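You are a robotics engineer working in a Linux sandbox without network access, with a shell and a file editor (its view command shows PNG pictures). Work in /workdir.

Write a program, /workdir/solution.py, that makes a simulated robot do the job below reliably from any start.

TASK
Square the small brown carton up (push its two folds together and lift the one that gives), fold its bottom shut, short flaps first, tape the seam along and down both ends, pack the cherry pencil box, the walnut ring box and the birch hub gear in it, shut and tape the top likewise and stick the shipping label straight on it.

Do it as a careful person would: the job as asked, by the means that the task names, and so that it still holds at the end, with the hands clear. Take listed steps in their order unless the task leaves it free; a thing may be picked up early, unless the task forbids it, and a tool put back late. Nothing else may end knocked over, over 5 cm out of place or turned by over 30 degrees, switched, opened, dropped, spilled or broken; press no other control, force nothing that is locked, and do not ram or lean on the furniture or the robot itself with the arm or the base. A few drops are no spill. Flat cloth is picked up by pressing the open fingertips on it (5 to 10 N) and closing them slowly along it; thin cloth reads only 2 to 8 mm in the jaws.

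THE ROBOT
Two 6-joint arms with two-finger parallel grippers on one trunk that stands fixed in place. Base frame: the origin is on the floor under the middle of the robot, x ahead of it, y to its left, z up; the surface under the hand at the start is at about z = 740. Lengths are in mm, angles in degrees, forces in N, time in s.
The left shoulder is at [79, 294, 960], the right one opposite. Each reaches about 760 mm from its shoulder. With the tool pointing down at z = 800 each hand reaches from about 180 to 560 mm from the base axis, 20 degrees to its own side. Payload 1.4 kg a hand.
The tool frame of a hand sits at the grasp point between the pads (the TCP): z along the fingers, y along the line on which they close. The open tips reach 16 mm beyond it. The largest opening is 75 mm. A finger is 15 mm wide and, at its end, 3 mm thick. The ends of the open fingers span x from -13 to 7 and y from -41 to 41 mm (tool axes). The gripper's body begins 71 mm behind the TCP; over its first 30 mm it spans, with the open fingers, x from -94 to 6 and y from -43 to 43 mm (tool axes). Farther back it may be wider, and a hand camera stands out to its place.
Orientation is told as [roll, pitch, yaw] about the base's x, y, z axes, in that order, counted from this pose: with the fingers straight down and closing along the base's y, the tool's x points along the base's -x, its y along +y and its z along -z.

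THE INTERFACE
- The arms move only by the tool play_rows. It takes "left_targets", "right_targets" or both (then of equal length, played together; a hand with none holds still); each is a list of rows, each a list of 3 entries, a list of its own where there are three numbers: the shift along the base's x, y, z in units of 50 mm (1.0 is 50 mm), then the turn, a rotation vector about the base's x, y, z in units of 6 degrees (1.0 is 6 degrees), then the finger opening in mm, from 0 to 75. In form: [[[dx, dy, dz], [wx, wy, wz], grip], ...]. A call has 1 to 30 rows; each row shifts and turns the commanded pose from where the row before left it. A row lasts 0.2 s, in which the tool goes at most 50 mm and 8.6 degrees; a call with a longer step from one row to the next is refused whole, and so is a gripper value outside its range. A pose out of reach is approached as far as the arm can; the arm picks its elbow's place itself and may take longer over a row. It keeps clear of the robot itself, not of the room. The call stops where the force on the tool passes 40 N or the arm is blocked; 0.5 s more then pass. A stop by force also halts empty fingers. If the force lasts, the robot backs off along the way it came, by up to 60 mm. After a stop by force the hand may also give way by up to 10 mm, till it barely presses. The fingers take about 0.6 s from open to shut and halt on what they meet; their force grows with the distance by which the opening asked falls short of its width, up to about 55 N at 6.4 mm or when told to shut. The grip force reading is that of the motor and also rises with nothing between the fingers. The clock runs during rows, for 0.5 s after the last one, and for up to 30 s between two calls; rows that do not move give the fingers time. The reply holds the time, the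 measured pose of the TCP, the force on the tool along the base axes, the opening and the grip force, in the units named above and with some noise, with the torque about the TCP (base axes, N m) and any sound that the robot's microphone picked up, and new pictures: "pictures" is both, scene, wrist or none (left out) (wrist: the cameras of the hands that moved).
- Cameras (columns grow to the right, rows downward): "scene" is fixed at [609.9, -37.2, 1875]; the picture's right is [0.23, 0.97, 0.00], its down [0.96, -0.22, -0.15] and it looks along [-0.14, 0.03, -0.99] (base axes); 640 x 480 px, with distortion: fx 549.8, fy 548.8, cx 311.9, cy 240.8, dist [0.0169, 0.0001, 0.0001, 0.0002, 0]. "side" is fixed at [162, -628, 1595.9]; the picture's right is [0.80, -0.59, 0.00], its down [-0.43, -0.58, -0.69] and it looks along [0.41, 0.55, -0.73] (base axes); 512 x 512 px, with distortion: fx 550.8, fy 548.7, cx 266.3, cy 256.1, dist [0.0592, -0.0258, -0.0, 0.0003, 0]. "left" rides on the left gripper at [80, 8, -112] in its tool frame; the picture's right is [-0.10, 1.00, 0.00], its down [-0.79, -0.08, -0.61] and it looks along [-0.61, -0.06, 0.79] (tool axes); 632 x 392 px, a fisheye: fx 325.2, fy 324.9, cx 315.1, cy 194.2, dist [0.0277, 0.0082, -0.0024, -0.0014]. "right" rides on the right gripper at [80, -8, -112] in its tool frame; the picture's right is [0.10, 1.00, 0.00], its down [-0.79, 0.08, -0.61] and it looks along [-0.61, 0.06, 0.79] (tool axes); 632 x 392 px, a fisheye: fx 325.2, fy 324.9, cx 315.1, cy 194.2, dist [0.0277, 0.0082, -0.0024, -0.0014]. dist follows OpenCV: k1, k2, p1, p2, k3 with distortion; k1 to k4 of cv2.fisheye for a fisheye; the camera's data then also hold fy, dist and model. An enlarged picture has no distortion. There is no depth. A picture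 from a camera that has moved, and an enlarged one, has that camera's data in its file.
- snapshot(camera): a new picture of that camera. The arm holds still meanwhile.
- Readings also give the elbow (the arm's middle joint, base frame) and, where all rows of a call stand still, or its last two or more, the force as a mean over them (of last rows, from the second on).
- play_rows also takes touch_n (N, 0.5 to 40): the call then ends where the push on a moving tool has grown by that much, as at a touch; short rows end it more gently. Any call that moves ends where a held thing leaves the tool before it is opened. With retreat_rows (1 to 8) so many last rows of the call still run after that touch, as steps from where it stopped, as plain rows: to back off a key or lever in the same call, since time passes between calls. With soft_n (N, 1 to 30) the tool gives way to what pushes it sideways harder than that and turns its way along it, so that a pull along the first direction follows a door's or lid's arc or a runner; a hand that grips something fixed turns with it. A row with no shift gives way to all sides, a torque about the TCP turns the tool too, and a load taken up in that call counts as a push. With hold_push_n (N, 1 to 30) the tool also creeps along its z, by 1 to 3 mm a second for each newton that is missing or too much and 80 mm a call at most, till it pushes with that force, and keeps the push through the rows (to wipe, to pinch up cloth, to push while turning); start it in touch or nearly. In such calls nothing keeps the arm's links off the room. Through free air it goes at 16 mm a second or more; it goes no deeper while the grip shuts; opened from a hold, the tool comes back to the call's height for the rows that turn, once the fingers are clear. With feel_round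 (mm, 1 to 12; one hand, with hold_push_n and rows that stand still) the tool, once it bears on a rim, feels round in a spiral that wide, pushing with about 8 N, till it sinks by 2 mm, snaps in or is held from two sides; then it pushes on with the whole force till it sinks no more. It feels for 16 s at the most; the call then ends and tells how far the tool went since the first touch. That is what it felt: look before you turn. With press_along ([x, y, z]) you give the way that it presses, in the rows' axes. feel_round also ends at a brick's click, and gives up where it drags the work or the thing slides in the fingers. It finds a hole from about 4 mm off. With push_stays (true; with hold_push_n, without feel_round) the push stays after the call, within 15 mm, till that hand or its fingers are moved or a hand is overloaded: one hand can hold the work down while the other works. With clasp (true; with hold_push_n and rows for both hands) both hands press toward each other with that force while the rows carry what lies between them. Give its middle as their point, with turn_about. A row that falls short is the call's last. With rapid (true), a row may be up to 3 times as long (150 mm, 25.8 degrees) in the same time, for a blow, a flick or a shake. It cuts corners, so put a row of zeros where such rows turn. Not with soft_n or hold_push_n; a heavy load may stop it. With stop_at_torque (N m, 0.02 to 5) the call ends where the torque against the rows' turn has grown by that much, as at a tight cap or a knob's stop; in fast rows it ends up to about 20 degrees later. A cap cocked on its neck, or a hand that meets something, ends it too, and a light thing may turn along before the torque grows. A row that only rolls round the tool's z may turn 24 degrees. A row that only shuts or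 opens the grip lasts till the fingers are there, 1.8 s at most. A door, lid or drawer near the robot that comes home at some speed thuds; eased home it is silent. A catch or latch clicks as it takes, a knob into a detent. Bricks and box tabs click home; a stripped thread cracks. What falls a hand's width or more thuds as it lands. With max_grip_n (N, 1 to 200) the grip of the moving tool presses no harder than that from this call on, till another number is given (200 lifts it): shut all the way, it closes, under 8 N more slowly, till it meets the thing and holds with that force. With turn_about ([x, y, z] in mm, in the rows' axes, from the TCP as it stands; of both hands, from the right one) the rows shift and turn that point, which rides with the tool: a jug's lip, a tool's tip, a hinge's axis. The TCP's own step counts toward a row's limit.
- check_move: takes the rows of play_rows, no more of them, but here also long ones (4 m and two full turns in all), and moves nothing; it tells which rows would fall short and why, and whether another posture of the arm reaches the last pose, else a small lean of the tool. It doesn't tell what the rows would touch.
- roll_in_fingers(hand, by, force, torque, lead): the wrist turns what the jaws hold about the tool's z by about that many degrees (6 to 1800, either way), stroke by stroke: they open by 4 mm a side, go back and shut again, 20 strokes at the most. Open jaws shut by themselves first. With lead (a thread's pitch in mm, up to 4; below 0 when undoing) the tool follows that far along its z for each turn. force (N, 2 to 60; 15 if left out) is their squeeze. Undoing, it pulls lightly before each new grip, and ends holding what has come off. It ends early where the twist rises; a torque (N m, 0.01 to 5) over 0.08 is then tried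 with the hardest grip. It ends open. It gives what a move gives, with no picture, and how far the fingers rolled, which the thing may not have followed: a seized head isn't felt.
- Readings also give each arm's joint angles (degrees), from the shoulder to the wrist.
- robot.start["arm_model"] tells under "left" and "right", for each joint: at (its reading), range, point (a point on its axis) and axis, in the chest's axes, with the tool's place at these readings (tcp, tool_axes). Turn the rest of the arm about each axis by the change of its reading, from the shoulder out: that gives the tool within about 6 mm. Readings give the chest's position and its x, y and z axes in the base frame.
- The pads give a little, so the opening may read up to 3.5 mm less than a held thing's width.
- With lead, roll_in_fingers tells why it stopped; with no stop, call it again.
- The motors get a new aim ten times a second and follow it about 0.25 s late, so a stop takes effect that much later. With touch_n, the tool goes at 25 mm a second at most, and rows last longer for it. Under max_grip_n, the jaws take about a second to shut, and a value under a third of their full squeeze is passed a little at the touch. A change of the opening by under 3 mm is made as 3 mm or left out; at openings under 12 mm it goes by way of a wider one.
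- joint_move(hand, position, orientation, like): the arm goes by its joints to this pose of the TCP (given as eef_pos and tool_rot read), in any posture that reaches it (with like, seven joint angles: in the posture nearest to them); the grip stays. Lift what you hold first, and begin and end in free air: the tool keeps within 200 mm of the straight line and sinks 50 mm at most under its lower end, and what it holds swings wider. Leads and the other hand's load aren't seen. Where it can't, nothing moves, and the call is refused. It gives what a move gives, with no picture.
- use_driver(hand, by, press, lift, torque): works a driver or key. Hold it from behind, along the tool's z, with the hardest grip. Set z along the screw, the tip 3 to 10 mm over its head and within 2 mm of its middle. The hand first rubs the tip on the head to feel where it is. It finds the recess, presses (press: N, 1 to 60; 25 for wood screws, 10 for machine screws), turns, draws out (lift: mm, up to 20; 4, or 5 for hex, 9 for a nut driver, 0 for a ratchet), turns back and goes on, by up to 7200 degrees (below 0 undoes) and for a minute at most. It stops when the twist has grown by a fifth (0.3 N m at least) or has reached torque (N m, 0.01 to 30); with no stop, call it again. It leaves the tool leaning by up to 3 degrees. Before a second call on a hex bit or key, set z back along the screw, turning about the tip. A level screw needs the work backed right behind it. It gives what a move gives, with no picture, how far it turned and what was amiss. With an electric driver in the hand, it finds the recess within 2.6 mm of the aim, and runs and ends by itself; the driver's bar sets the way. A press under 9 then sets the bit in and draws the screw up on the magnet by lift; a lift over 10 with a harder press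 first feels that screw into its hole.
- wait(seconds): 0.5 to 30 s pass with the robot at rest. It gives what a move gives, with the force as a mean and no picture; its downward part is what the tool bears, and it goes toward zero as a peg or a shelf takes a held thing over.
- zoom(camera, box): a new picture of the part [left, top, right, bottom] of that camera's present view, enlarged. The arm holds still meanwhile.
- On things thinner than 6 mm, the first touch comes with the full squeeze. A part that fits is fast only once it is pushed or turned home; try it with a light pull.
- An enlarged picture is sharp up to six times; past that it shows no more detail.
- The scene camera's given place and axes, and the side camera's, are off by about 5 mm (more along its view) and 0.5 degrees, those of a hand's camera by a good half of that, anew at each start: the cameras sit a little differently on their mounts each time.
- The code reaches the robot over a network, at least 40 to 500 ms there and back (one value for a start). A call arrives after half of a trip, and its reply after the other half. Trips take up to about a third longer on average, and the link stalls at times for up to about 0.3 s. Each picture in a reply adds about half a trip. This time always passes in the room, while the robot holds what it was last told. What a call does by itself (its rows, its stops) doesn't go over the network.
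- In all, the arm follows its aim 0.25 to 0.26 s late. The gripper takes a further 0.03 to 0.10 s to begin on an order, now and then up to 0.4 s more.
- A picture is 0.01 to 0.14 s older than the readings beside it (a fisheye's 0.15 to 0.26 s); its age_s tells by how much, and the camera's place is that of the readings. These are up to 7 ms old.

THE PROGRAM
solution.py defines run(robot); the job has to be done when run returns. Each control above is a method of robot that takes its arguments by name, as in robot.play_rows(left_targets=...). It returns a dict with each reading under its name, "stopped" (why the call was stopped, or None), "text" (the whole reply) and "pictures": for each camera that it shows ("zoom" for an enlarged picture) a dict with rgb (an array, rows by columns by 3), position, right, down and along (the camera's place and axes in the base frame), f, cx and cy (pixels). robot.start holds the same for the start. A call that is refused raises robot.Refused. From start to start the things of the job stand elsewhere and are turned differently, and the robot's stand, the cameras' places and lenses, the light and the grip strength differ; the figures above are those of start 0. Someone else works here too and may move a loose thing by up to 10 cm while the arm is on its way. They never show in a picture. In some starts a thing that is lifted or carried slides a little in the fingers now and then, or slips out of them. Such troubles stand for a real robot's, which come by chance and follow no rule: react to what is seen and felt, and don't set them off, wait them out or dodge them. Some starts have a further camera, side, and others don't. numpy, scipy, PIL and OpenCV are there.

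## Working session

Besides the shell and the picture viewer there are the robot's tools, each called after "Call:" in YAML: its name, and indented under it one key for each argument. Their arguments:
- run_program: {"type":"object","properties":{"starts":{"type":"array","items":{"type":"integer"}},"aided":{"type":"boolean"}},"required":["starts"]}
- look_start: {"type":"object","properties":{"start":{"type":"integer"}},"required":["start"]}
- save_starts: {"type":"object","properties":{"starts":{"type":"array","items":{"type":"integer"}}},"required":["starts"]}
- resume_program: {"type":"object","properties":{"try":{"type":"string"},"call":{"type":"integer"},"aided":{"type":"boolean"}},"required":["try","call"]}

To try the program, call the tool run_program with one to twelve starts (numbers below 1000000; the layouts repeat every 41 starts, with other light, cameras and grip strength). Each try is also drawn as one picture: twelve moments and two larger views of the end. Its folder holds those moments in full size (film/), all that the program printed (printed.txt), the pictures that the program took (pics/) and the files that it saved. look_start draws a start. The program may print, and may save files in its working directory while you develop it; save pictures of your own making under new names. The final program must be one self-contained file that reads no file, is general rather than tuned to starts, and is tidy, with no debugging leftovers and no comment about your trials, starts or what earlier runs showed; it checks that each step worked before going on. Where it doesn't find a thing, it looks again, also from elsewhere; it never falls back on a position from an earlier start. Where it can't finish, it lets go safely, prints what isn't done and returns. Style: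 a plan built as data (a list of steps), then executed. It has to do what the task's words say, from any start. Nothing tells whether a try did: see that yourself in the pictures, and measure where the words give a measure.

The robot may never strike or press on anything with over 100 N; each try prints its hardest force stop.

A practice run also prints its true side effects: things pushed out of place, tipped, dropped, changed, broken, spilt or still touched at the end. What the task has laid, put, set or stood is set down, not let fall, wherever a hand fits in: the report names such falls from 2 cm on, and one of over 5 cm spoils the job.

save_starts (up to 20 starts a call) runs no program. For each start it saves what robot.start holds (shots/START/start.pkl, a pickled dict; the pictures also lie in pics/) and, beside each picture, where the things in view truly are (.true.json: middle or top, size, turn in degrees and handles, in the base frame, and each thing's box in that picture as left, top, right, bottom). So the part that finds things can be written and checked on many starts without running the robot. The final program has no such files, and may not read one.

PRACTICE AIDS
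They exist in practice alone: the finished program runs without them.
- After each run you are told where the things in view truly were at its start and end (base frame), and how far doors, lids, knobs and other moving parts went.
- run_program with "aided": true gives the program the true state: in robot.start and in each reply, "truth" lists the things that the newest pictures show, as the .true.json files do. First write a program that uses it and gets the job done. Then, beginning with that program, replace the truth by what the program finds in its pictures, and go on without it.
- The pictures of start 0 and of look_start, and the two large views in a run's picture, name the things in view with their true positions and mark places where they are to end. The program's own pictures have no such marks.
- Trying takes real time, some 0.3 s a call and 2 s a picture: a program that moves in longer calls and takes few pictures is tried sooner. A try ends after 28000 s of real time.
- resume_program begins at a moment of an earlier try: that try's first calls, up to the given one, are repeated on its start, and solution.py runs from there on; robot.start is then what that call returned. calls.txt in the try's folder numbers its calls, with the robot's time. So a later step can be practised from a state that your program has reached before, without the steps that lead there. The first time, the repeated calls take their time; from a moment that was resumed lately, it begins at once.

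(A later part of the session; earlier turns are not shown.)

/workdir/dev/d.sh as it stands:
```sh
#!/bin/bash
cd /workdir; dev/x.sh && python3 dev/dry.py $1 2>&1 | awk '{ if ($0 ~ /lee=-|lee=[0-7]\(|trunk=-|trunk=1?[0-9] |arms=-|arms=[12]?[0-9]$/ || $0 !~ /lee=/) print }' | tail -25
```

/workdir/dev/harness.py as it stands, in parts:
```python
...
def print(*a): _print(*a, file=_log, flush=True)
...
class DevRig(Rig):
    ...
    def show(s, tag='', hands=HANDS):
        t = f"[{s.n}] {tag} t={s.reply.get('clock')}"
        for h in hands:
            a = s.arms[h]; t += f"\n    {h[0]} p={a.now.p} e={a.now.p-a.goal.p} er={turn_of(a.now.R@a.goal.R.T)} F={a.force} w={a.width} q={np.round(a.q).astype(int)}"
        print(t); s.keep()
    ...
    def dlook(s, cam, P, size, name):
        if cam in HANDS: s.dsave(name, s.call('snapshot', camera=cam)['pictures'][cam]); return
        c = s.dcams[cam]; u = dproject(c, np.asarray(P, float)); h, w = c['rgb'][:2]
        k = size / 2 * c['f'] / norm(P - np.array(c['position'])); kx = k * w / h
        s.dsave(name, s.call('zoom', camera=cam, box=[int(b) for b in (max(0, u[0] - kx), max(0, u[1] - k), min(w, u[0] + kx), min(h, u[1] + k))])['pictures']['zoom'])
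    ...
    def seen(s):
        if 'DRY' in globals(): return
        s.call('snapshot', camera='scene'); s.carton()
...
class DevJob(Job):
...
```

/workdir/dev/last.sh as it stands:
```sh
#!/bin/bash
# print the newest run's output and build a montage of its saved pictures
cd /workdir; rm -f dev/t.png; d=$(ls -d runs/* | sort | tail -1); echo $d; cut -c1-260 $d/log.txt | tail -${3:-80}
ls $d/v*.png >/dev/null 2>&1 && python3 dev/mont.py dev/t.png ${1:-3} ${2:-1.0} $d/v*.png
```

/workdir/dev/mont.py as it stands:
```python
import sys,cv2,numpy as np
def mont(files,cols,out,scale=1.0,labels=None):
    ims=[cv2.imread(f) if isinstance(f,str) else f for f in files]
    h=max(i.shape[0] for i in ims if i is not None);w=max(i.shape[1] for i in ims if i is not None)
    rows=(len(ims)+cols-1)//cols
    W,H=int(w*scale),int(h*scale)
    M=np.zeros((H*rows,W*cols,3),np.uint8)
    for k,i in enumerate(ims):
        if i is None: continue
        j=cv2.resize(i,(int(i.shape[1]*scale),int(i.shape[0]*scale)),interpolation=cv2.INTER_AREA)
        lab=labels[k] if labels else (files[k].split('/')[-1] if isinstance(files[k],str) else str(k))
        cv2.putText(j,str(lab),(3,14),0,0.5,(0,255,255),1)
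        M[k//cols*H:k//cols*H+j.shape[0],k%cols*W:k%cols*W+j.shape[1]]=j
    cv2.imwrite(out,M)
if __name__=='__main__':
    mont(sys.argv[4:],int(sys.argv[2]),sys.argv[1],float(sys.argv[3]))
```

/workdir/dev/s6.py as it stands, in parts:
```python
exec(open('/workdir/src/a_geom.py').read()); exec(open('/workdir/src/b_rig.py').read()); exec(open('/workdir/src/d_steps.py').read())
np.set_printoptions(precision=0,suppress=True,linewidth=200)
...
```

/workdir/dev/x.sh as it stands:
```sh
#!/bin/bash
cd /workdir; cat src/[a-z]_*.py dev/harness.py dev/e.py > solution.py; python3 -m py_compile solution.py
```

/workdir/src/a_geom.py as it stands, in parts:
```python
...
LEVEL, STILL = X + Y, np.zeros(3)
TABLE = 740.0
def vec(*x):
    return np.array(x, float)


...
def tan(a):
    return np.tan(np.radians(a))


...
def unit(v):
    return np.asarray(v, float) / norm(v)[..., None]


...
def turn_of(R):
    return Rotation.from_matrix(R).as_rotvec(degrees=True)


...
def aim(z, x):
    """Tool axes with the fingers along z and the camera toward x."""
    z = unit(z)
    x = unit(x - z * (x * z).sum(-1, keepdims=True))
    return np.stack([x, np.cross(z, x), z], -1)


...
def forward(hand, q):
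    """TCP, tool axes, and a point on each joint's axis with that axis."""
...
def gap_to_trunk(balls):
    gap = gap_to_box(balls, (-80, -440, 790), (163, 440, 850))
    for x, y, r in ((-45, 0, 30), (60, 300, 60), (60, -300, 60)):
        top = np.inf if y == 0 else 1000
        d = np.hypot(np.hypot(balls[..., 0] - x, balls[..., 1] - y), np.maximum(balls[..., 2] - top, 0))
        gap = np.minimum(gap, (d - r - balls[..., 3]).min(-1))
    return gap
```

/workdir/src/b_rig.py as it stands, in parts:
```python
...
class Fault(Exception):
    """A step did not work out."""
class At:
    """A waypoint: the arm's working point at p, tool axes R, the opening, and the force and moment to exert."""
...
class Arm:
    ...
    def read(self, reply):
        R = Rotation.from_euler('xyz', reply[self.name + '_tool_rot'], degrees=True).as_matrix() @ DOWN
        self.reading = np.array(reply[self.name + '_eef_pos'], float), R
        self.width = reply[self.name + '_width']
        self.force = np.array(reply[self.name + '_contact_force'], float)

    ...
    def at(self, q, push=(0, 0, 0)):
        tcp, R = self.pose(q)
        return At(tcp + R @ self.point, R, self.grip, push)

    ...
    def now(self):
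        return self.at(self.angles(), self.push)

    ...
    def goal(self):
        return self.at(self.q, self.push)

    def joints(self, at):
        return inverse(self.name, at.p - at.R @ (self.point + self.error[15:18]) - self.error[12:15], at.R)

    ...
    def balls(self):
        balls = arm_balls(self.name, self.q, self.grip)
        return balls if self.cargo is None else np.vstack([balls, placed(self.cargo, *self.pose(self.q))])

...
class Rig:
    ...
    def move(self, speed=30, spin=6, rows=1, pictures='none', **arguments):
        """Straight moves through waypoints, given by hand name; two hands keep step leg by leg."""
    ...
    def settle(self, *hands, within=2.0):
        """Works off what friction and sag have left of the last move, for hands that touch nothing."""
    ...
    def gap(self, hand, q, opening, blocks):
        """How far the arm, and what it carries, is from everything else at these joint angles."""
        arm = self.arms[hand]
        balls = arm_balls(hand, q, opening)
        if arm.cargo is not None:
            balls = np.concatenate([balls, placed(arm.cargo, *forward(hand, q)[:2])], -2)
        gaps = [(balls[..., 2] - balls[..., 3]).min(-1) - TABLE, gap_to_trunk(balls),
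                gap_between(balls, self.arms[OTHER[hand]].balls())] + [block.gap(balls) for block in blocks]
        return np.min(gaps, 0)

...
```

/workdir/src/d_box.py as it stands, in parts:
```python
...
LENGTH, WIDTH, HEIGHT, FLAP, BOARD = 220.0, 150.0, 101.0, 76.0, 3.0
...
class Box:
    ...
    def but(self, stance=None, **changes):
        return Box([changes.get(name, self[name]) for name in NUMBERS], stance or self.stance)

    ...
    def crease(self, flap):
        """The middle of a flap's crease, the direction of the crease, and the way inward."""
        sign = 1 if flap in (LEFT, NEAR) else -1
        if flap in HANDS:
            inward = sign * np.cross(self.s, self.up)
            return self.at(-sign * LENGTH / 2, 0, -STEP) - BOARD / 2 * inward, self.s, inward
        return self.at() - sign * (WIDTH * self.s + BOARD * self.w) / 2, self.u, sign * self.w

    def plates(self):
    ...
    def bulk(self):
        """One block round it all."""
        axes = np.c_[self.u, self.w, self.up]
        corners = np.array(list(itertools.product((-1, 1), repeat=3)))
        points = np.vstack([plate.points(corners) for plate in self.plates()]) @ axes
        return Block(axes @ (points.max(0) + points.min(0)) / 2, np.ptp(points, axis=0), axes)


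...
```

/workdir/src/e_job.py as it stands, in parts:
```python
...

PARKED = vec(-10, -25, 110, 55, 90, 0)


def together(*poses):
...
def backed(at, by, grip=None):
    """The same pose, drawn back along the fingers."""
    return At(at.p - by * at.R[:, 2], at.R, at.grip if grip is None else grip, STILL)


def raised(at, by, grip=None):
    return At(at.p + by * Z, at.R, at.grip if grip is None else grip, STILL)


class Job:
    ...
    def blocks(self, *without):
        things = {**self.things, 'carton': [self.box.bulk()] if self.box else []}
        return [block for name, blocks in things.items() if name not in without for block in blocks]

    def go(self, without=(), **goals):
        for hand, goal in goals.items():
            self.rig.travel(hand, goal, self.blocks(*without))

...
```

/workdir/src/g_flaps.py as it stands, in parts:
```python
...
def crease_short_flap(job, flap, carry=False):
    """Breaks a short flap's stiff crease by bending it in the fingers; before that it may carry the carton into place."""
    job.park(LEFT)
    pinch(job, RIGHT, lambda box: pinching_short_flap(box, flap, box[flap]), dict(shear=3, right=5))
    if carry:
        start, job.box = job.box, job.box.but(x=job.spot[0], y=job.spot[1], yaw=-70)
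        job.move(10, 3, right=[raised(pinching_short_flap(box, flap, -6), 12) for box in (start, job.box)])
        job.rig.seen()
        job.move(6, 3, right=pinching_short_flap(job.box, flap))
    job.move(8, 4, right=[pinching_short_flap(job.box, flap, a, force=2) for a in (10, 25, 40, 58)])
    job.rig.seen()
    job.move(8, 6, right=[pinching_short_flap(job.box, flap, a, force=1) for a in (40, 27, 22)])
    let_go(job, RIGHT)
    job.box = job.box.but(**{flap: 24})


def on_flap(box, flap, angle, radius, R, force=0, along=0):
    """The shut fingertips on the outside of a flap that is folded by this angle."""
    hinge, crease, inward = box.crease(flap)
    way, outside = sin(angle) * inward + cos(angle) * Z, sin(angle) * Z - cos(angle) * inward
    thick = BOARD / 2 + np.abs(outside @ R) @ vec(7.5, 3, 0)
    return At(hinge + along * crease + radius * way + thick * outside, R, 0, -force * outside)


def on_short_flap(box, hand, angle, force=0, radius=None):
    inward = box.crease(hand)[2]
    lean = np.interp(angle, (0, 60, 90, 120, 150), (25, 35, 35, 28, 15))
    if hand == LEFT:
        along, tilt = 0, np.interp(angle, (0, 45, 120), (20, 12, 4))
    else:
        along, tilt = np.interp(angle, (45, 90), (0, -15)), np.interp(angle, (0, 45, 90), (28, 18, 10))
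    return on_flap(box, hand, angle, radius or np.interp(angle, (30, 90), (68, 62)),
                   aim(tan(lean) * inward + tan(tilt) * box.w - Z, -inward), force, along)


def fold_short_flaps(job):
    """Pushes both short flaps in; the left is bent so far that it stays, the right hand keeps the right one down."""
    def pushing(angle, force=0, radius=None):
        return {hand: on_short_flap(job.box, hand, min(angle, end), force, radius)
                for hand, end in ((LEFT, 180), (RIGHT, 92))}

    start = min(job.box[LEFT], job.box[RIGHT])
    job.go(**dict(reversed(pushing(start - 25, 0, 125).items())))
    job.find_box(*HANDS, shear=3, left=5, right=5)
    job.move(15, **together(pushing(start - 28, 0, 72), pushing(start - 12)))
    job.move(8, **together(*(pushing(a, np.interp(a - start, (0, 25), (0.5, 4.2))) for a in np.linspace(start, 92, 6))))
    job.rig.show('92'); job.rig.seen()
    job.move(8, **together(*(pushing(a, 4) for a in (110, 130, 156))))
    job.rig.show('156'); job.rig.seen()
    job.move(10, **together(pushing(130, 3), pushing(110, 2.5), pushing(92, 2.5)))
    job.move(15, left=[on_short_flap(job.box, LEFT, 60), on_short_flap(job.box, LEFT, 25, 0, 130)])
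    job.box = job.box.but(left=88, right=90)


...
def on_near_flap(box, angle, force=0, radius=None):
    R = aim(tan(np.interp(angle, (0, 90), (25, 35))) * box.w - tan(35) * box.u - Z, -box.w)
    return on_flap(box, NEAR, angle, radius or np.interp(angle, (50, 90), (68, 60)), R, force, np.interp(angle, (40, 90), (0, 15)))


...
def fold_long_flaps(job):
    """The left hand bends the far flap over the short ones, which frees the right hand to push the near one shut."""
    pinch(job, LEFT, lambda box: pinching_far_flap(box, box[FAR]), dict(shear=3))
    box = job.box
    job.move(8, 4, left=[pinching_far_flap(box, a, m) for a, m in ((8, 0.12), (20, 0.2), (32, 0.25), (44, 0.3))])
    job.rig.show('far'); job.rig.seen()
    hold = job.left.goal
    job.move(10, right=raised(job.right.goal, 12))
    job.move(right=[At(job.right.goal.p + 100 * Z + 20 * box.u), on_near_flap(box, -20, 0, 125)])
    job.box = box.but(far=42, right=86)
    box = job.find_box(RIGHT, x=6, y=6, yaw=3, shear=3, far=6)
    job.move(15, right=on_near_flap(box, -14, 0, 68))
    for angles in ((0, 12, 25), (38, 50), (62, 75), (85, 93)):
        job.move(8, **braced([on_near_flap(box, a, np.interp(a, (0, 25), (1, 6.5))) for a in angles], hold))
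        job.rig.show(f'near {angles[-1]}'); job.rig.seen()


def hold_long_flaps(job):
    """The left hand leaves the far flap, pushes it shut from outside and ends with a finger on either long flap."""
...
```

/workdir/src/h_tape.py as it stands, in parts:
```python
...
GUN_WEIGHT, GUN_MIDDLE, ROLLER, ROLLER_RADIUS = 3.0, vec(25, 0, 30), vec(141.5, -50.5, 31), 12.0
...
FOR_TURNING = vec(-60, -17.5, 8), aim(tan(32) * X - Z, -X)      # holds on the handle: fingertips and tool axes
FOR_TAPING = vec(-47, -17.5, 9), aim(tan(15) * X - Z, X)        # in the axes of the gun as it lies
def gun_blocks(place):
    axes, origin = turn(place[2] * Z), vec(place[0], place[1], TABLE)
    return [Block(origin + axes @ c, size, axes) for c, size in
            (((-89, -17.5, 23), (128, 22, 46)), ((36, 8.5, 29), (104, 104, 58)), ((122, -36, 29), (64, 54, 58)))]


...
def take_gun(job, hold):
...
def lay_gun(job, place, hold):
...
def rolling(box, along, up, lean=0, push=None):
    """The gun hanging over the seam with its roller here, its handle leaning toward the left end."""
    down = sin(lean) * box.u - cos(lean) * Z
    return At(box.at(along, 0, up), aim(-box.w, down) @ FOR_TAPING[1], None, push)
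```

View /workdir/dev/t.png

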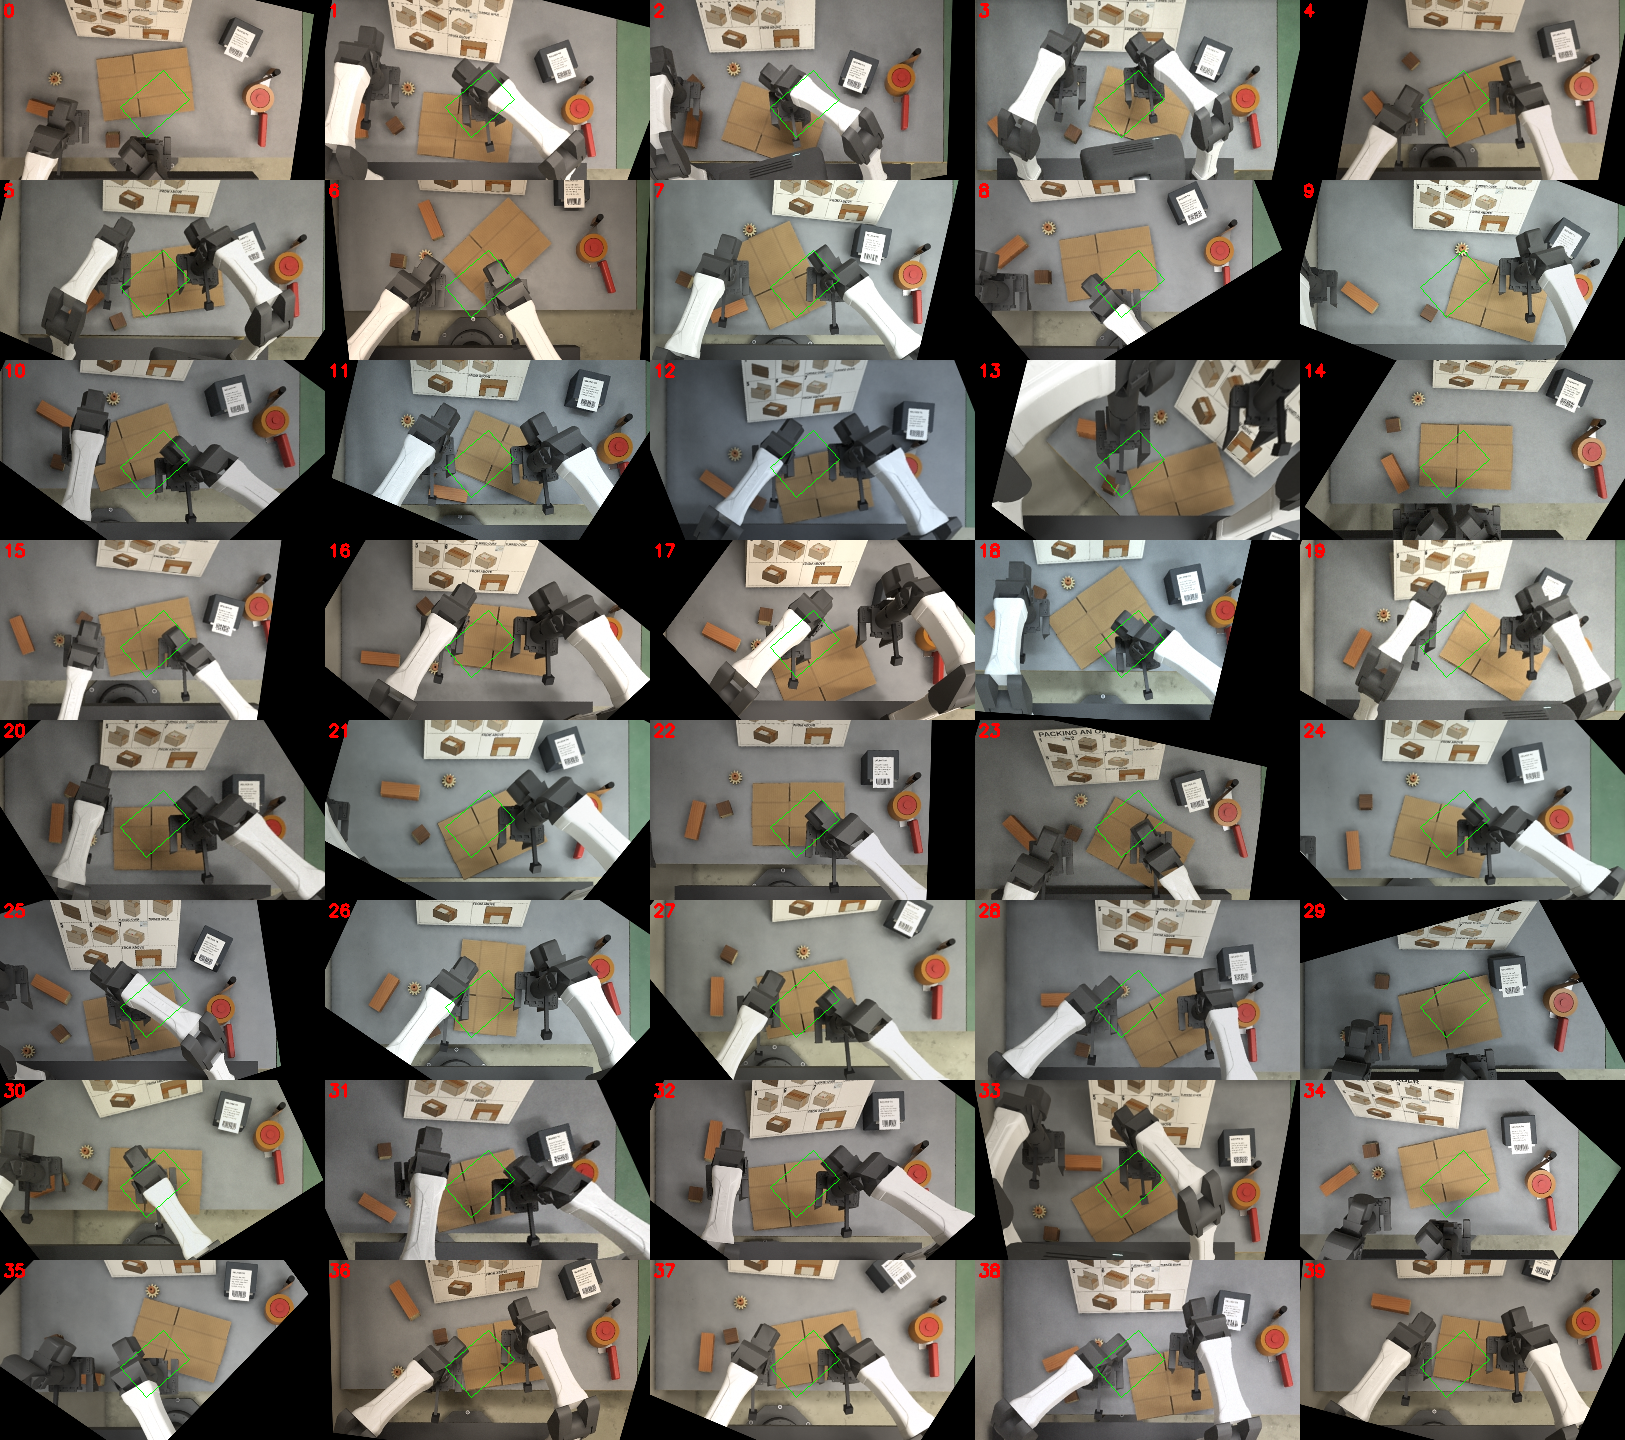

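```bash
cd /workdir && python3 - <<'E'
s=open('src/g_flaps.py').read()
s=s.replace("job.box.but(x=job.spot[0], y=job.spot[1], yaw=-70)","job.box.but(x=job.spot[0], y=job.spot[1], yaw=WORK_YAW - 3)")
old=s[s.index("def on_short_flap"):s.index("def fold_short_flaps")]
new='''def on_short_flap(box, hand, angle, force=0, radius=None):
    inward = box.crease(hand)[2]
    if hand == LEFT:
        lean, tilt = np.interp(angle, (0, 60, 90, 120, 150), (25, 35, 35, 28, 15)), np.interp(angle, (0, 45, 120), (20, 12, 4))
        along, camera = 0, -inward
    else:
        lean, tilt = np.interp(angle, (0, 60, 90), (12, 22, 30)), np.interp(angle, (0, 45, 90), (35, 25, 12))
        along, camera = np.interp(angle, (45, 90), (0, -15)), -inward - tan(28) * box.w
    return on_flap(box, hand, angle, radius or np.interp(angle, (30, 90), (68, 62)),
                   aim(tan(lean) * inward + tan(tilt) * box.w - Z, camera), force, along)


'''
s=s.replace(old,new); open('src/g_flaps.py','w').write(s)
s=open('src/e_job.py').read()
s=s.replace("PARKED = vec(-10, -25, 110, 55, 90, 0)\n","PARKED = vec(-10, -25, 110, 55, 90, 0)\nWORK_YAW = -49.0                                        # the carton's heading at which both arms reach all they must\n"); open('src/e_job.py','w').write(s)
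s=open('src/h_tape.py').read()
s+='''

def press_roller(job, at):
    """Presses the roller on, and learns from where it comes to rest how far off it was believed to be."""
    arm, way = job.right, unit(at.push[:3])
    job.move(rows=4, right=at)
    beyond = (arm.now.p - at.p) @ way
    print('   beyond', beyond, arm.now.p - at.p)
    if abs(beyond) > 22:
        raise Fault('the roller does not bear on the carton')
    arm.point = arm.point - beyond * way @ arm.now.R


def on_far_edge(box, up=0, push=STILL):
    return At(box.at(-80, 58, 4 + up), aim(tan(45) * box.u - tan(38) * box.w - Z, -box.u), 0, push)


def tape_seam(job):
    """One strip: up the right end, along the seam and down the left end, where the blade cuts it."""
    box, wall, top = job.box, LENGTH / 2 + BOARD + ROLLER_RADIUS, BOARD / 2 + ROLLER_RADIUS
    u, hold = box.u, job.left.goal

    def where(n): p=job.right.now.p-box.at(); print(f'[{job.rig.n}]',n,np.array([p@u,p@box.w,p[2]]),'er',turn_of(job.right.now.R@job.right.goal.R.T)@np.c_[u,box.w,Z],'F',job.right.force@np.c_[u,box.w,Z])
    def see(n,al=90,up=-10): where(n); job.rig.dlook('side', box.at(al,0,up), 260, n)
    def roll(speed, *poses):
        job.move(speed, right=[rolling(box, *pose) for pose in poses])

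    job.go(right=rolling(box, wall + 35, 45, 0, STILL))
    roll(15, (wall + 22, 0), (wall + 18, -50))
    job.rig.settle(RIGHT)
    roll(5, (wall + 2, -50))
    press_roller(job, rolling(box, wall, -50, 0, -5.5 * u))
    roll(6, (wall, -48), (wall, -7)); see('wall')
    job.move(rows=2, right=At(push=STILL))
    roll(5, (wall + 1, 6), (wall - 7, top + 2), (wall - 21, top + 2)); where('over')
    press_roller(job, rolling(box, wall - 21, top, 0, -7 * Z))
    roll(8, (wall - 23, top), (45, top, 0, -9 * Z)); see('top')
    job.move(rows=3, left=At(push=STILL))
    job.move(15, left=[raised(hold, 25), on_far_edge(box, 25)])
    job.move(6, left=on_far_edge(box))
    job.move(rows=4, left=on_far_edge(box, 0, -20 * Z)); job.rig.show('edge'); job.rig.seen()
    roll(10, (-40, top, 5, -7 * Z), (22 - wall, top, 25, -6 * Z)); see('end',-90)
    job.move(rows=2, right=At(push=STILL))
    roll(5, (7 - wall, top + 2, 38), (-wall - 3, 5, 50), (-wall - 2, -9, 55)); where('round')
    press_roller(job, rolling(box, -wall, -9, 55, 5.5 * u)); see('left',-110)
    job.rig.seen()
    roll(6, (-wall, -11, 55), (-wall, -50, 55)); see('down',-110)
    roll(6, (-wall, -52, 42, 4 * u)); where('42')
    roll(6, (-wall - 3, -53, 33, 2 * u)); where('33')
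    roll(6, (-wall - 12, -53, 22, STILL)); where('22')
    roll(12, (-wall - 35, -45, 15), (-wall - 35, 40, 10)); job.rig.seen()
'''
open('src/h_tape.py','w').write(s)
E
cat > dev/e.py <<'E'
def exp(robot):
    j = DevJob(robot, ('047_start22', 62)); b=j.rig; j.spot=vec(405,-60); j.sk=False
    j.gun=vec(436.4-4,-448,8.5); j.things['gun']=gun_blocks(j.gun)
    crease_short_flap(j,RIGHT,True); crease_short_flap(j,LEFT,True); fold_short_flaps(j); fold_long_flaps(j); hold_long_flaps(j)
    take_gun(j,FOR_TURNING); lay_gun(j,vec(425,-510,46),FOR_TURNING); j.right.point=take_gun(j,FOR_TAPING); b.show('ready')
    tape_seam(j)
    j.move(rows=3,left=At(push=STILL)); j.move(15,left=backed(j.left.goal,70))
    b.dlook('scene',j.box.at(),350,'all'); b.dlook('side',j.box.middle,350,'all')
E
dev/d.sh; grep -n "gun" runs/049_start22/*.py | grep -n "j\." | head
```

```text
crease_short_flap:1027 l n=18 lee=-68(J4) trunk=18 table=278 dq=355 | arms=361
crease_short_flap:1037 r n=5 lee=44(J3) trunk=19 table=211 dq=4 | arms=396
crease_short_flap:1028 r n=7 lee=47(J3) trunk=19 table=256 dq=7 | arms=254
fold_short_flaps:1068 l n=16 lee=27(J4) trunk=18 table=295 dq=5 | arms=106
fold_long_flaps:1105 l n=11 lee=39(J4) trunk=18 table=224 dq=8 | arms=51
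fold_long_flaps:1105 l n=5 lee=42(J3) trunk=19 table=191 dq=3 | arms=130
fold_long_flaps:1111 r n=16 lee=-23(J4) trunk=26 table=208 dq=22 | arms=140
hold_long_flaps:1124 l n=4 lee=29(J3) trunk=18 table=200 dq=5 | arms=134
hold_long_flaps:1126 l n=15 lee=35(J3) trunk=18 table=241 dq=9 | arms=73
tape_seam:1232 r n=16 lee=51(J5) trunk=19 table=308 dq=5 | arms=68
20:1272:    j.gun=vec(435,-449,10); j.things['gun']=gun_blocks(j.gun)
23:1275:    j.right.point=take_gun(j,FOR_TAPING)
24:1276:    j.go(right=rolling(j.box,190,-20,2)); b.show('ready'); b.dlook('scene', j.box.at(110), 500, 'ready'); print(b.truth().get('red tape gun')); b.dlook('side', j.box.at(110,0,50), 500, 'ready')
```

```bash
cd /workdir && python3 - <<'E'
s=open('src/a_geom.py').read()
s=s.replace("top = np.inf if y == 0 else 1000","top = np.inf if y == 0 else 965"); open('src/a_geom.py','w').write(s)
s=open('src/b_rig.py').read()
s=s.replace('''        gaps = [(balls[..., 2] - balls[..., 3]).min(-1) - TABLE, gap_to_trunk(balls),
''','''        joints = forward(hand, q)[2]
        ahead = ((joints[..., 4, :] - joints[..., 0, :]) * unit(joints[..., 1, :] - joints[..., 0, :])).sum(-1)
        gaps = [(balls[..., 2] - balls[..., 3]).min(-1) - TABLE, gap_to_trunk(balls), ahead - 60,
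'''); open('src/b_rig.py','w').write(s)
s=open('src/g_flaps.py').read()
s=s.replace('''    job.move(10, right=raised(job.right.goal, 12))
    job.move(right=[At(job.right.goal.p + 100 * Z + 20 * box.u), on_near_flap(box, -20, 0, 125)])
    job.box = box.but(far=42, right=86)
''','''    job.move(10, right=raised(job.right.goal, 12))
    job.move(right=backed(job.right.goal, 45))
    job.box = box.but(far=42, right=86)
    job.go(right=on_near_flap(box, -20, 0, 125))
'''); open('src/g_flaps.py','w').write(s)
s=open('src/e_job.py').read()
s=s.replace("'carton': [self.box.bulk()] if self.box else []","'carton': self.box.plates() if self.box else []"); open('src/e_job.py','w').write(s)
E
sed -i 's/vec(436.4-4,-448,8.5)/vec(435,-449,10)/' dev/e.py; dev/d.sh
```

```text
fold_long_flaps:1113 r n=2 lee=1(J4) trunk=71 table=202 dq=6 | arms=145
fold_long_flaps:1115 r n=8 lee=5(J4) trunk=60 table=245 dq=9 | arms=140
```

```bash
cd /workdir && python3 - <<'E'
s=open('src/g_flaps.py').read()
s=s.replace('''    job.move(right=backed(job.right.goal, 45))
''','''    job.move(right=on_flap(box, RIGHT, 15, 110, on_short_flap(box, RIGHT, 15).R, along=-20))
'''); open('src/g_flaps.py','w').write(s)
E
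dev/d.sh
```

```text
(no output)
```

Call:
resume_program:
  try: "047_start22"
  call: 62
  aided: true

```text
start 22: the program ran to its end; ended at 297 s after 103 calls; force stops 0; side effects: order carton back bottom is still touched; order carton front bottom is still touched; order gun is still touched; order gun does not stay where it was left; picture: runs/052_start22/film.png
truly, at the start (base frame, mm): small brown carton middle [445.0, 52.0, 742.0], turned -90.0 degrees; cherry pencil box middle [417.0, 385.0, 757.0], turned -13.0 degrees; small brown carton inside top [400.0, 52.0, 818.0], turned -90.0 degrees; walnut ring box middle [461.0, 268.0, 760.0], turned 17.0 degrees; birch hub gear middle [591.0, 228.0, 754.0], turned -50.0 degrees; shipping label middle [590.0, -333.0, 815.0], turned -90.0 degrees; small brown carton back bottom flap middle [356.0, -98.0, 751.0], turned to 0.0 degrees (shut 90.0, open 0.0); small brown carton right bottom flap middle [360.0, -133.0, 744.0], turned to -0.0 degrees (shut 90.0, open 0.0); small brown carton front bottom flap middle [356.0, 52.0, 742.0], turned to 0.0 degrees (shut 90.0, open 0.0); small brown carton back wall middle [445.0, -98.0, 751.0], turned to 178.0 degrees (shut 90.0, open 0.0); small brown carton left bottom flap middle [360.0, 87.0, 748.0], turned to 0.0 degrees (shut 90.0, open 0.0); small brown carton right wall middle [445.0, -133.0, 744.0], turned to 2.0 degrees (shut 90.0, open 0.0); small brown carton left wall middle [445.0, 87.0, 748.0], turned to 2.0 degrees (shut 90.0, open 0.0); small brown carton back top flap middle [534.0, -98.0, 751.0], turned to 0.0 degrees (shut 90.0, open 0.0); small brown carton right top flap middle [530.0, -133.0, 744.0], turned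 to -0.0 degrees (shut 90.0, open 0.0); small brown carton front top flap middle [534.0, 52.0, 742.0], turned to 0.0 degrees (shut 90.0, open 0.0)
truly, at the end (base frame, mm): small brown carton middle [331.0, -100.0, 866.0], turned -54.0 degrees; cherry pencil box middle [417.0, 385.0, 757.0], turned -13.0 degrees; small brown carton inside top [393.0, -56.0, 911.0], turned -54.0 degrees; walnut ring box middle [461.0, 268.0, 760.0], turned 17.0 degrees; birch hub gear middle [591.0, 228.0, 754.0], turned -50.0 degrees; shipping label middle [590.0, -333.0, 815.0], turned -90.0 degrees; small brown carton left bottom flap middle [351.0, 6.0, 913.0], turned to 90.5 degrees (shut 90.0, open 0.0); small brown carton back bottom flap middle [424.0, -31.0, 917.0], turned to 90.0 degrees (shut 90.0, open 0.0); small brown carton front bottom flap middle [362.0, -78.0, 917.0], turned to 90.4 degrees (shut 90.0, open 0.0); red tape gun middle [487.0, -202.0, 1036.0], turned -137.0 degrees; small brown carton left wall middle [328.0, 36.0, 866.0], turned to 90.8 degrees (shut 90.0, open 0.0); small brown carton back wall middle [455.0, -9.0, 866.0], turned to 89.2 degrees (shut 90.0, open 0.0); small brown carton right bottom flap middle [435.0, -115.0, 913.0], turned to 90.1 degrees (shut 90.0, open 0.0); small brown carton left top flap middle [328.0, 37.0, 781.0], turned to -1.2 degrees (shut 90.0, open 0.0); small brown carton right wall middle [458.0, -146.0, 866.0], turned to 90.8 degrees (shut 90.0, open 0.0); small brown carton back top flap middle [454.0, -9.0, 778.0], turned to 0.7 degrees (shut 90.0, open 0.0)
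truly, parts that move: small brown carton back bottom flap turns from 90 (shut) to 0 (open) degrees: 0 at the start, -11.4 to 90.3 on the way, 90 at the end; small brown carton right bottom flap turns from 90 (shut) to 0 (open) degrees: -0 at the start, -5.6 to 100.8 on the way, 90.1 at the end; small brown carton front bottom flap turns from 90 (shut) to 0 (open) degrees: 0 at the start, -1.5 to 90.4 on the way, 90.4 at the end; small brown carton back wall turns from 90 (shut) to 0 (open) degrees: 178 at the start, 87.2 to 178 on the way, 89.2 at the end; small brown carton left bottom flap turns from 90 (shut) to 0 (open) degrees: 0 at the start, -5.7 to 166 on the way, 90.5 at the end; small brown carton right wall turns from 90 (shut) to 0 (open) degrees: 2 at the start, 2 to 92.8 on the way, 90.8 at the end; small brown carton left wall turns from 90 (shut) to 0 (open) degrees: 2 at the start, 2 to 92.8 on the way, 90.8 at the end; small brown carton back top flap turns from 90 (shut) to 0 (open) degrees: 0 at the start, -2.8 to 1.3 on the way, 0.7 at the end
```

```bash
cd /workdir && dev/last.sh 3 0.8 120 | grep -v "^    [lr] p=" | cut -c1-200
```

```text
runs/052_start22
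[66] fit True [397.7  -2.6 -96.3  92.7   1.4   0.4   0.8  -4. ] d=[ 0.1  0.   0.  -0.1] cnt=[[244, 226], [93, 62]] |s|=2.9 err [-4.6  0.3  0.5] -0.3 tips [0.3 0.1 0. ] [1.  5.4 4.8]
    C [326.0, 2.0, 866.0] yaw -96.0 tilt 90 bbf=-4 fbf=1 lbf=2 rbf=1 btf=1 ftf=0 rtf=1 bw=87 lw=93 rw=93
[68] pinch t=124.1
    C [334.0, -118.0, 880.0] yaw -44.0 tilt 92 bbf=-4 fbf=1 lbf=1 rbf=-6 btf=1 ftf=0 rtf=1 bw=96 lw=84 rw=84
    C [341.0, -102.0, 870.0] yaw -35.0 tilt 84 bbf=-11 fbf=9 lbf=1 rbf=49 btf=1 ftf=-12 rtf=1 bw=102 lw=78 rw=78
[79] fit True [386.7 -71.4 -41.7  82.5   0.6  20.6   1.2  -6.3] d=[-18.3 -11.4  10.3 -10.3] cnt=[[218, 209], [74, 65]] |s|=4.1 err [-5.1 -1.5  0.5] 0.3 tips [ 0.2 -0.3  0. ] [-1.  -2.9 -3.6]
    C [334.0, -120.0, 866.0] yaw -42.0 tilt 90 bbf=-6 fbf=1 lbf=1 rbf=21 btf=1 ftf=1 ltf=-1 rtf=1 bw=98 lw=82 rw=82
[81] pinch t=147.8
    C [336.0, -98.0, 874.0] yaw -52.0 tilt 91 bbf=-6 fbf=1 lbf=-6 rbf=21 btf=1 ftf=1 ltf=-1 bw=98 lw=82 rw=82
    C [350.0, -99.0, 870.0] yaw -59.0 tilt 85 bbf=-6 fbf=3 lbf=52 rbf=21 btf=1 ftf=-3 ltf=-1 bw=91 lw=89 rw=89
[94] fit True [398.3 -60.5 -52.7  84.1  22.   23.1  -1.2  -6.5] d=[-6.7 -0.5 -0.7  1.6] cnt=[[223, 208], [138, 123], [132, 123]] |s|=2.9 err [-4.9 -1.5  0.5] 0.3 tips [-4.   0.5 -2.6] [-0.2  1.   1.3]
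    C [338.0, -99.0, 866.0] yaw -53.0 tilt 90 bbf=-6 fbf=-1 lbf=22 rbf=21 btf=1 ltf=-1 rtf=1 bw=96 lw=84 rw=84
[96] 92 t=178.0
    C [337.0, -102.0, 866.0] yaw -54.0 tilt 90 bbf=-6 fbf=-2 lbf=100 rbf=101 ftf=2 ltf=-1 rtf=1 bw=92 lw=88 rw=88
[98] 156 t=181.1
    C [331.0, -101.0, 866.0] yaw -55.0 tilt 90 bbf=-6 fbf=-1 lbf=166 rbf=98 btf=-0 ltf=-1 rtf=1 bw=90 lw=90 rw=90
[104] fit True [386.8 -55.  -54.7  90.4  87.4  90.8  -2.5  -5.4] d=[-11.5   5.5  -1.9   6.3] cnt=[[221, 183], [151, 144]] |s|=3.4 err [-5.3  1.3  0.5] 0.3 tips [ 0.2 -2.2  2. ] [-0.1  0.2 -0. ]
    C [330.0, -101.0, 866.0] yaw -55.0 tilt 90 bbf=-6 fbf=-1 lbf=90 rbf=99 btf=-0 ftf=2 rtf=1 bw=89 lw=91 rw=91
[106] pinch t=194.6
[107] far t=198.3
    C [329.0, -102.0, 866.0] yaw -55.0 tilt 90 bbf=45 fbf=-1 lbf=90 rbf=99 ftf=2 ltf=-1 rtf=1 bw=89 lw=91 rw=91
[113] fit True [387.7 -55.9 -55.2  90.8  87.9  86.5  -1.6  45.8] d=[ 0.8 -0.9 -0.6  0.4] cnt=[[215, 210], [160, 129]] |s|=3.9 err [-5.5  0.5  0.5] -0.2 tips [-0.1  0.8  0. ] [-5.8 -3.6 -1.5]
    C [331.0, -101.0, 866.0] yaw -55.0 tilt 90 bbf=45 fbf=-1 lbf=90 rbf=85 btf=-0 ftf=0 ltf=-1 bw=89 lw=91 rw=91
[115] near 25 t=211.4
    C [333.0, -100.0, 867.0] yaw -54.0 tilt 90 bbf=45 fbf=29 lbf=90 rbf=86 btf=0 ftf=0 ltf=-1 bw=89 lw=91 rw=91
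[117] near 50 t=213.6
    C [331.0, -99.0, 866.0] yaw -54.0 tilt 90 bbf=45 fbf=54 lbf=90 rbf=88 btf=-0 ftf=0 ltf=-1 bw=90 lw=90 rw=90
[119] near 75 t=215.5
    C [331.0, -99.0, 866.0] yaw -54.0 tilt 90 bbf=45 fbf=80 lbf=90 rbf=89 ftf=0 ltf=-1 rtf=1 bw=90 lw=90 rw=90
[121] near 93 t=217.2
    C [331.0, -100.0, 866.0] yaw -54.0 tilt 90 bbf=45 fbf=90 lbf=90 rbf=90 ftf=1 ltf=-1 rtf=1 bw=89 lw=91 rw=91
[129] fit True [386.4 -54.7 -54.4  91.5  89.7  89.7  90.   23.7] d=[-1.3  1.2  0.8  0.6] cnt=[[143, 126], [94, 89]] |s|=2.0 err [-4.7 -0.8  0.5] -0.4 tips [-2.9 -2.3 -0.3] [ 0.  -0.3 -0. ]
    C [330.0, -100.0, 866.0] yaw -54.0 tilt 90 bbf=25 fbf=90 lbf=90 rbf=90 btf=-1 ftf=2 rtf=1 bw=89 lw=91 rw=91
[132] far 48 t=233.4
    C [327.0, -103.0, 866.0] yaw -54.0 tilt 90 bbf=55 fbf=90 lbf=90 rbf=90 btf=-3 ftf=5 rtf=1 bw=89 lw=91 rw=91
[134] far 88 t=235.7
    C [327.0, -103.0, 866.0] yaw -54.0 tilt 90 bbf=90 fbf=90 lbf=90 rbf=90 btf=-3 ftf=5 ltf=-1 bw=89 lw=91 rw=91
[139] fit True [388.8 -56.7 -54.1  92.3  89.7  89.7  91.6  89.5] d=[ 2.4 -2.   0.4  0.8] cnt=[[154, 151], [133, 58]] |s|=1.5 err [-2.3 -4.   0.5] -0.1 tips [-0.1  0.1 -0. ] [-0.5  1.1  0.7]
    C [331.0, -100.0, 866.0] yaw -54.0 tilt 90 bbf=90 fbf=90 lbf=90 rbf=90 btf=1 ftf=1 ltf=-1 bw=89 lw=91 rw=91
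[139] held t=None
[142] gun t=248.9
[152] gun t=271.3
[153] ready t=273.5
   beyond -12.892336121376937 [14.8 -5.2  9.1]
   [161] >> ['heard: rip, rip'] None
[161] wall [126.4  -1.5 -10.8] er [-0.1 -0.3 -0.2] F [ 6.2  0.4 -7. ]
[164] over [103.9   4.1  20.9] er [ 1.1 -0.4  0.3] F [ 3.3  4.3 -2.4]
   [165] >> ['heard: rip'] None
   beyond 36.060554773103036 [-17.5 -20.7 -36.1]
Traceback (most recent call last):
  File "solution.py", line 1335, in run
    try: exp(robot)
         ~~~^^^^^^^
  File "solution.py", line 1342, in exp
    tape_seam(j)
    ~~~~~~~~~^^^
  File "solution.py", line 1229, in tape_seam
    press_roller(job, rolling(box, wall - 21, top, 0, -7 * Z))
    ~~~~~~~~~~~~^^^^^^^^^^^^^^^^^^^^^^^^^^^^^^^^^^^^^^^^^^^^^^
  File "solution.py", line 1203, in press_roller
    raise Fault('the roller does not bear on the carton')
<run_path>.Fault: the roller does not bear on the carton
```

```bash
cd /workdir && ls runs/052_start22 runs/052_start22/film | head -60; python3 - <<'E'
import cv2,glob,numpy as np
a=[cv2.imread(f) for f in sorted(glob.glob('/workdir/runs/052_start22/v*.png'))]
f=cv2.imread('/workdir/runs/052_start22/film.png'); print(f.shape,[x.shape for x in a])
E
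```

```text
runs/052_start22:
calls.txt
f066.pkl
f079.pkl
f094.pkl
f104.pkl
f113.pkl
f129.pkl
f139.pkl
film
film.png
log.txt
pics
printed.txt
solution.py
states.pkl
v162_wall.pkl
v162_wall.png

runs/052_start22/film:
00_111s.png
01_128s.png
02_142s.png
03_150s.png
04_166s.png
05_181s.png
06_199s.png
07_214s.png
08_217s.png
09_234s.png
10_268s.png
11_297s.png
(1000, 1280, 3) [(512, 512, 3)]
```

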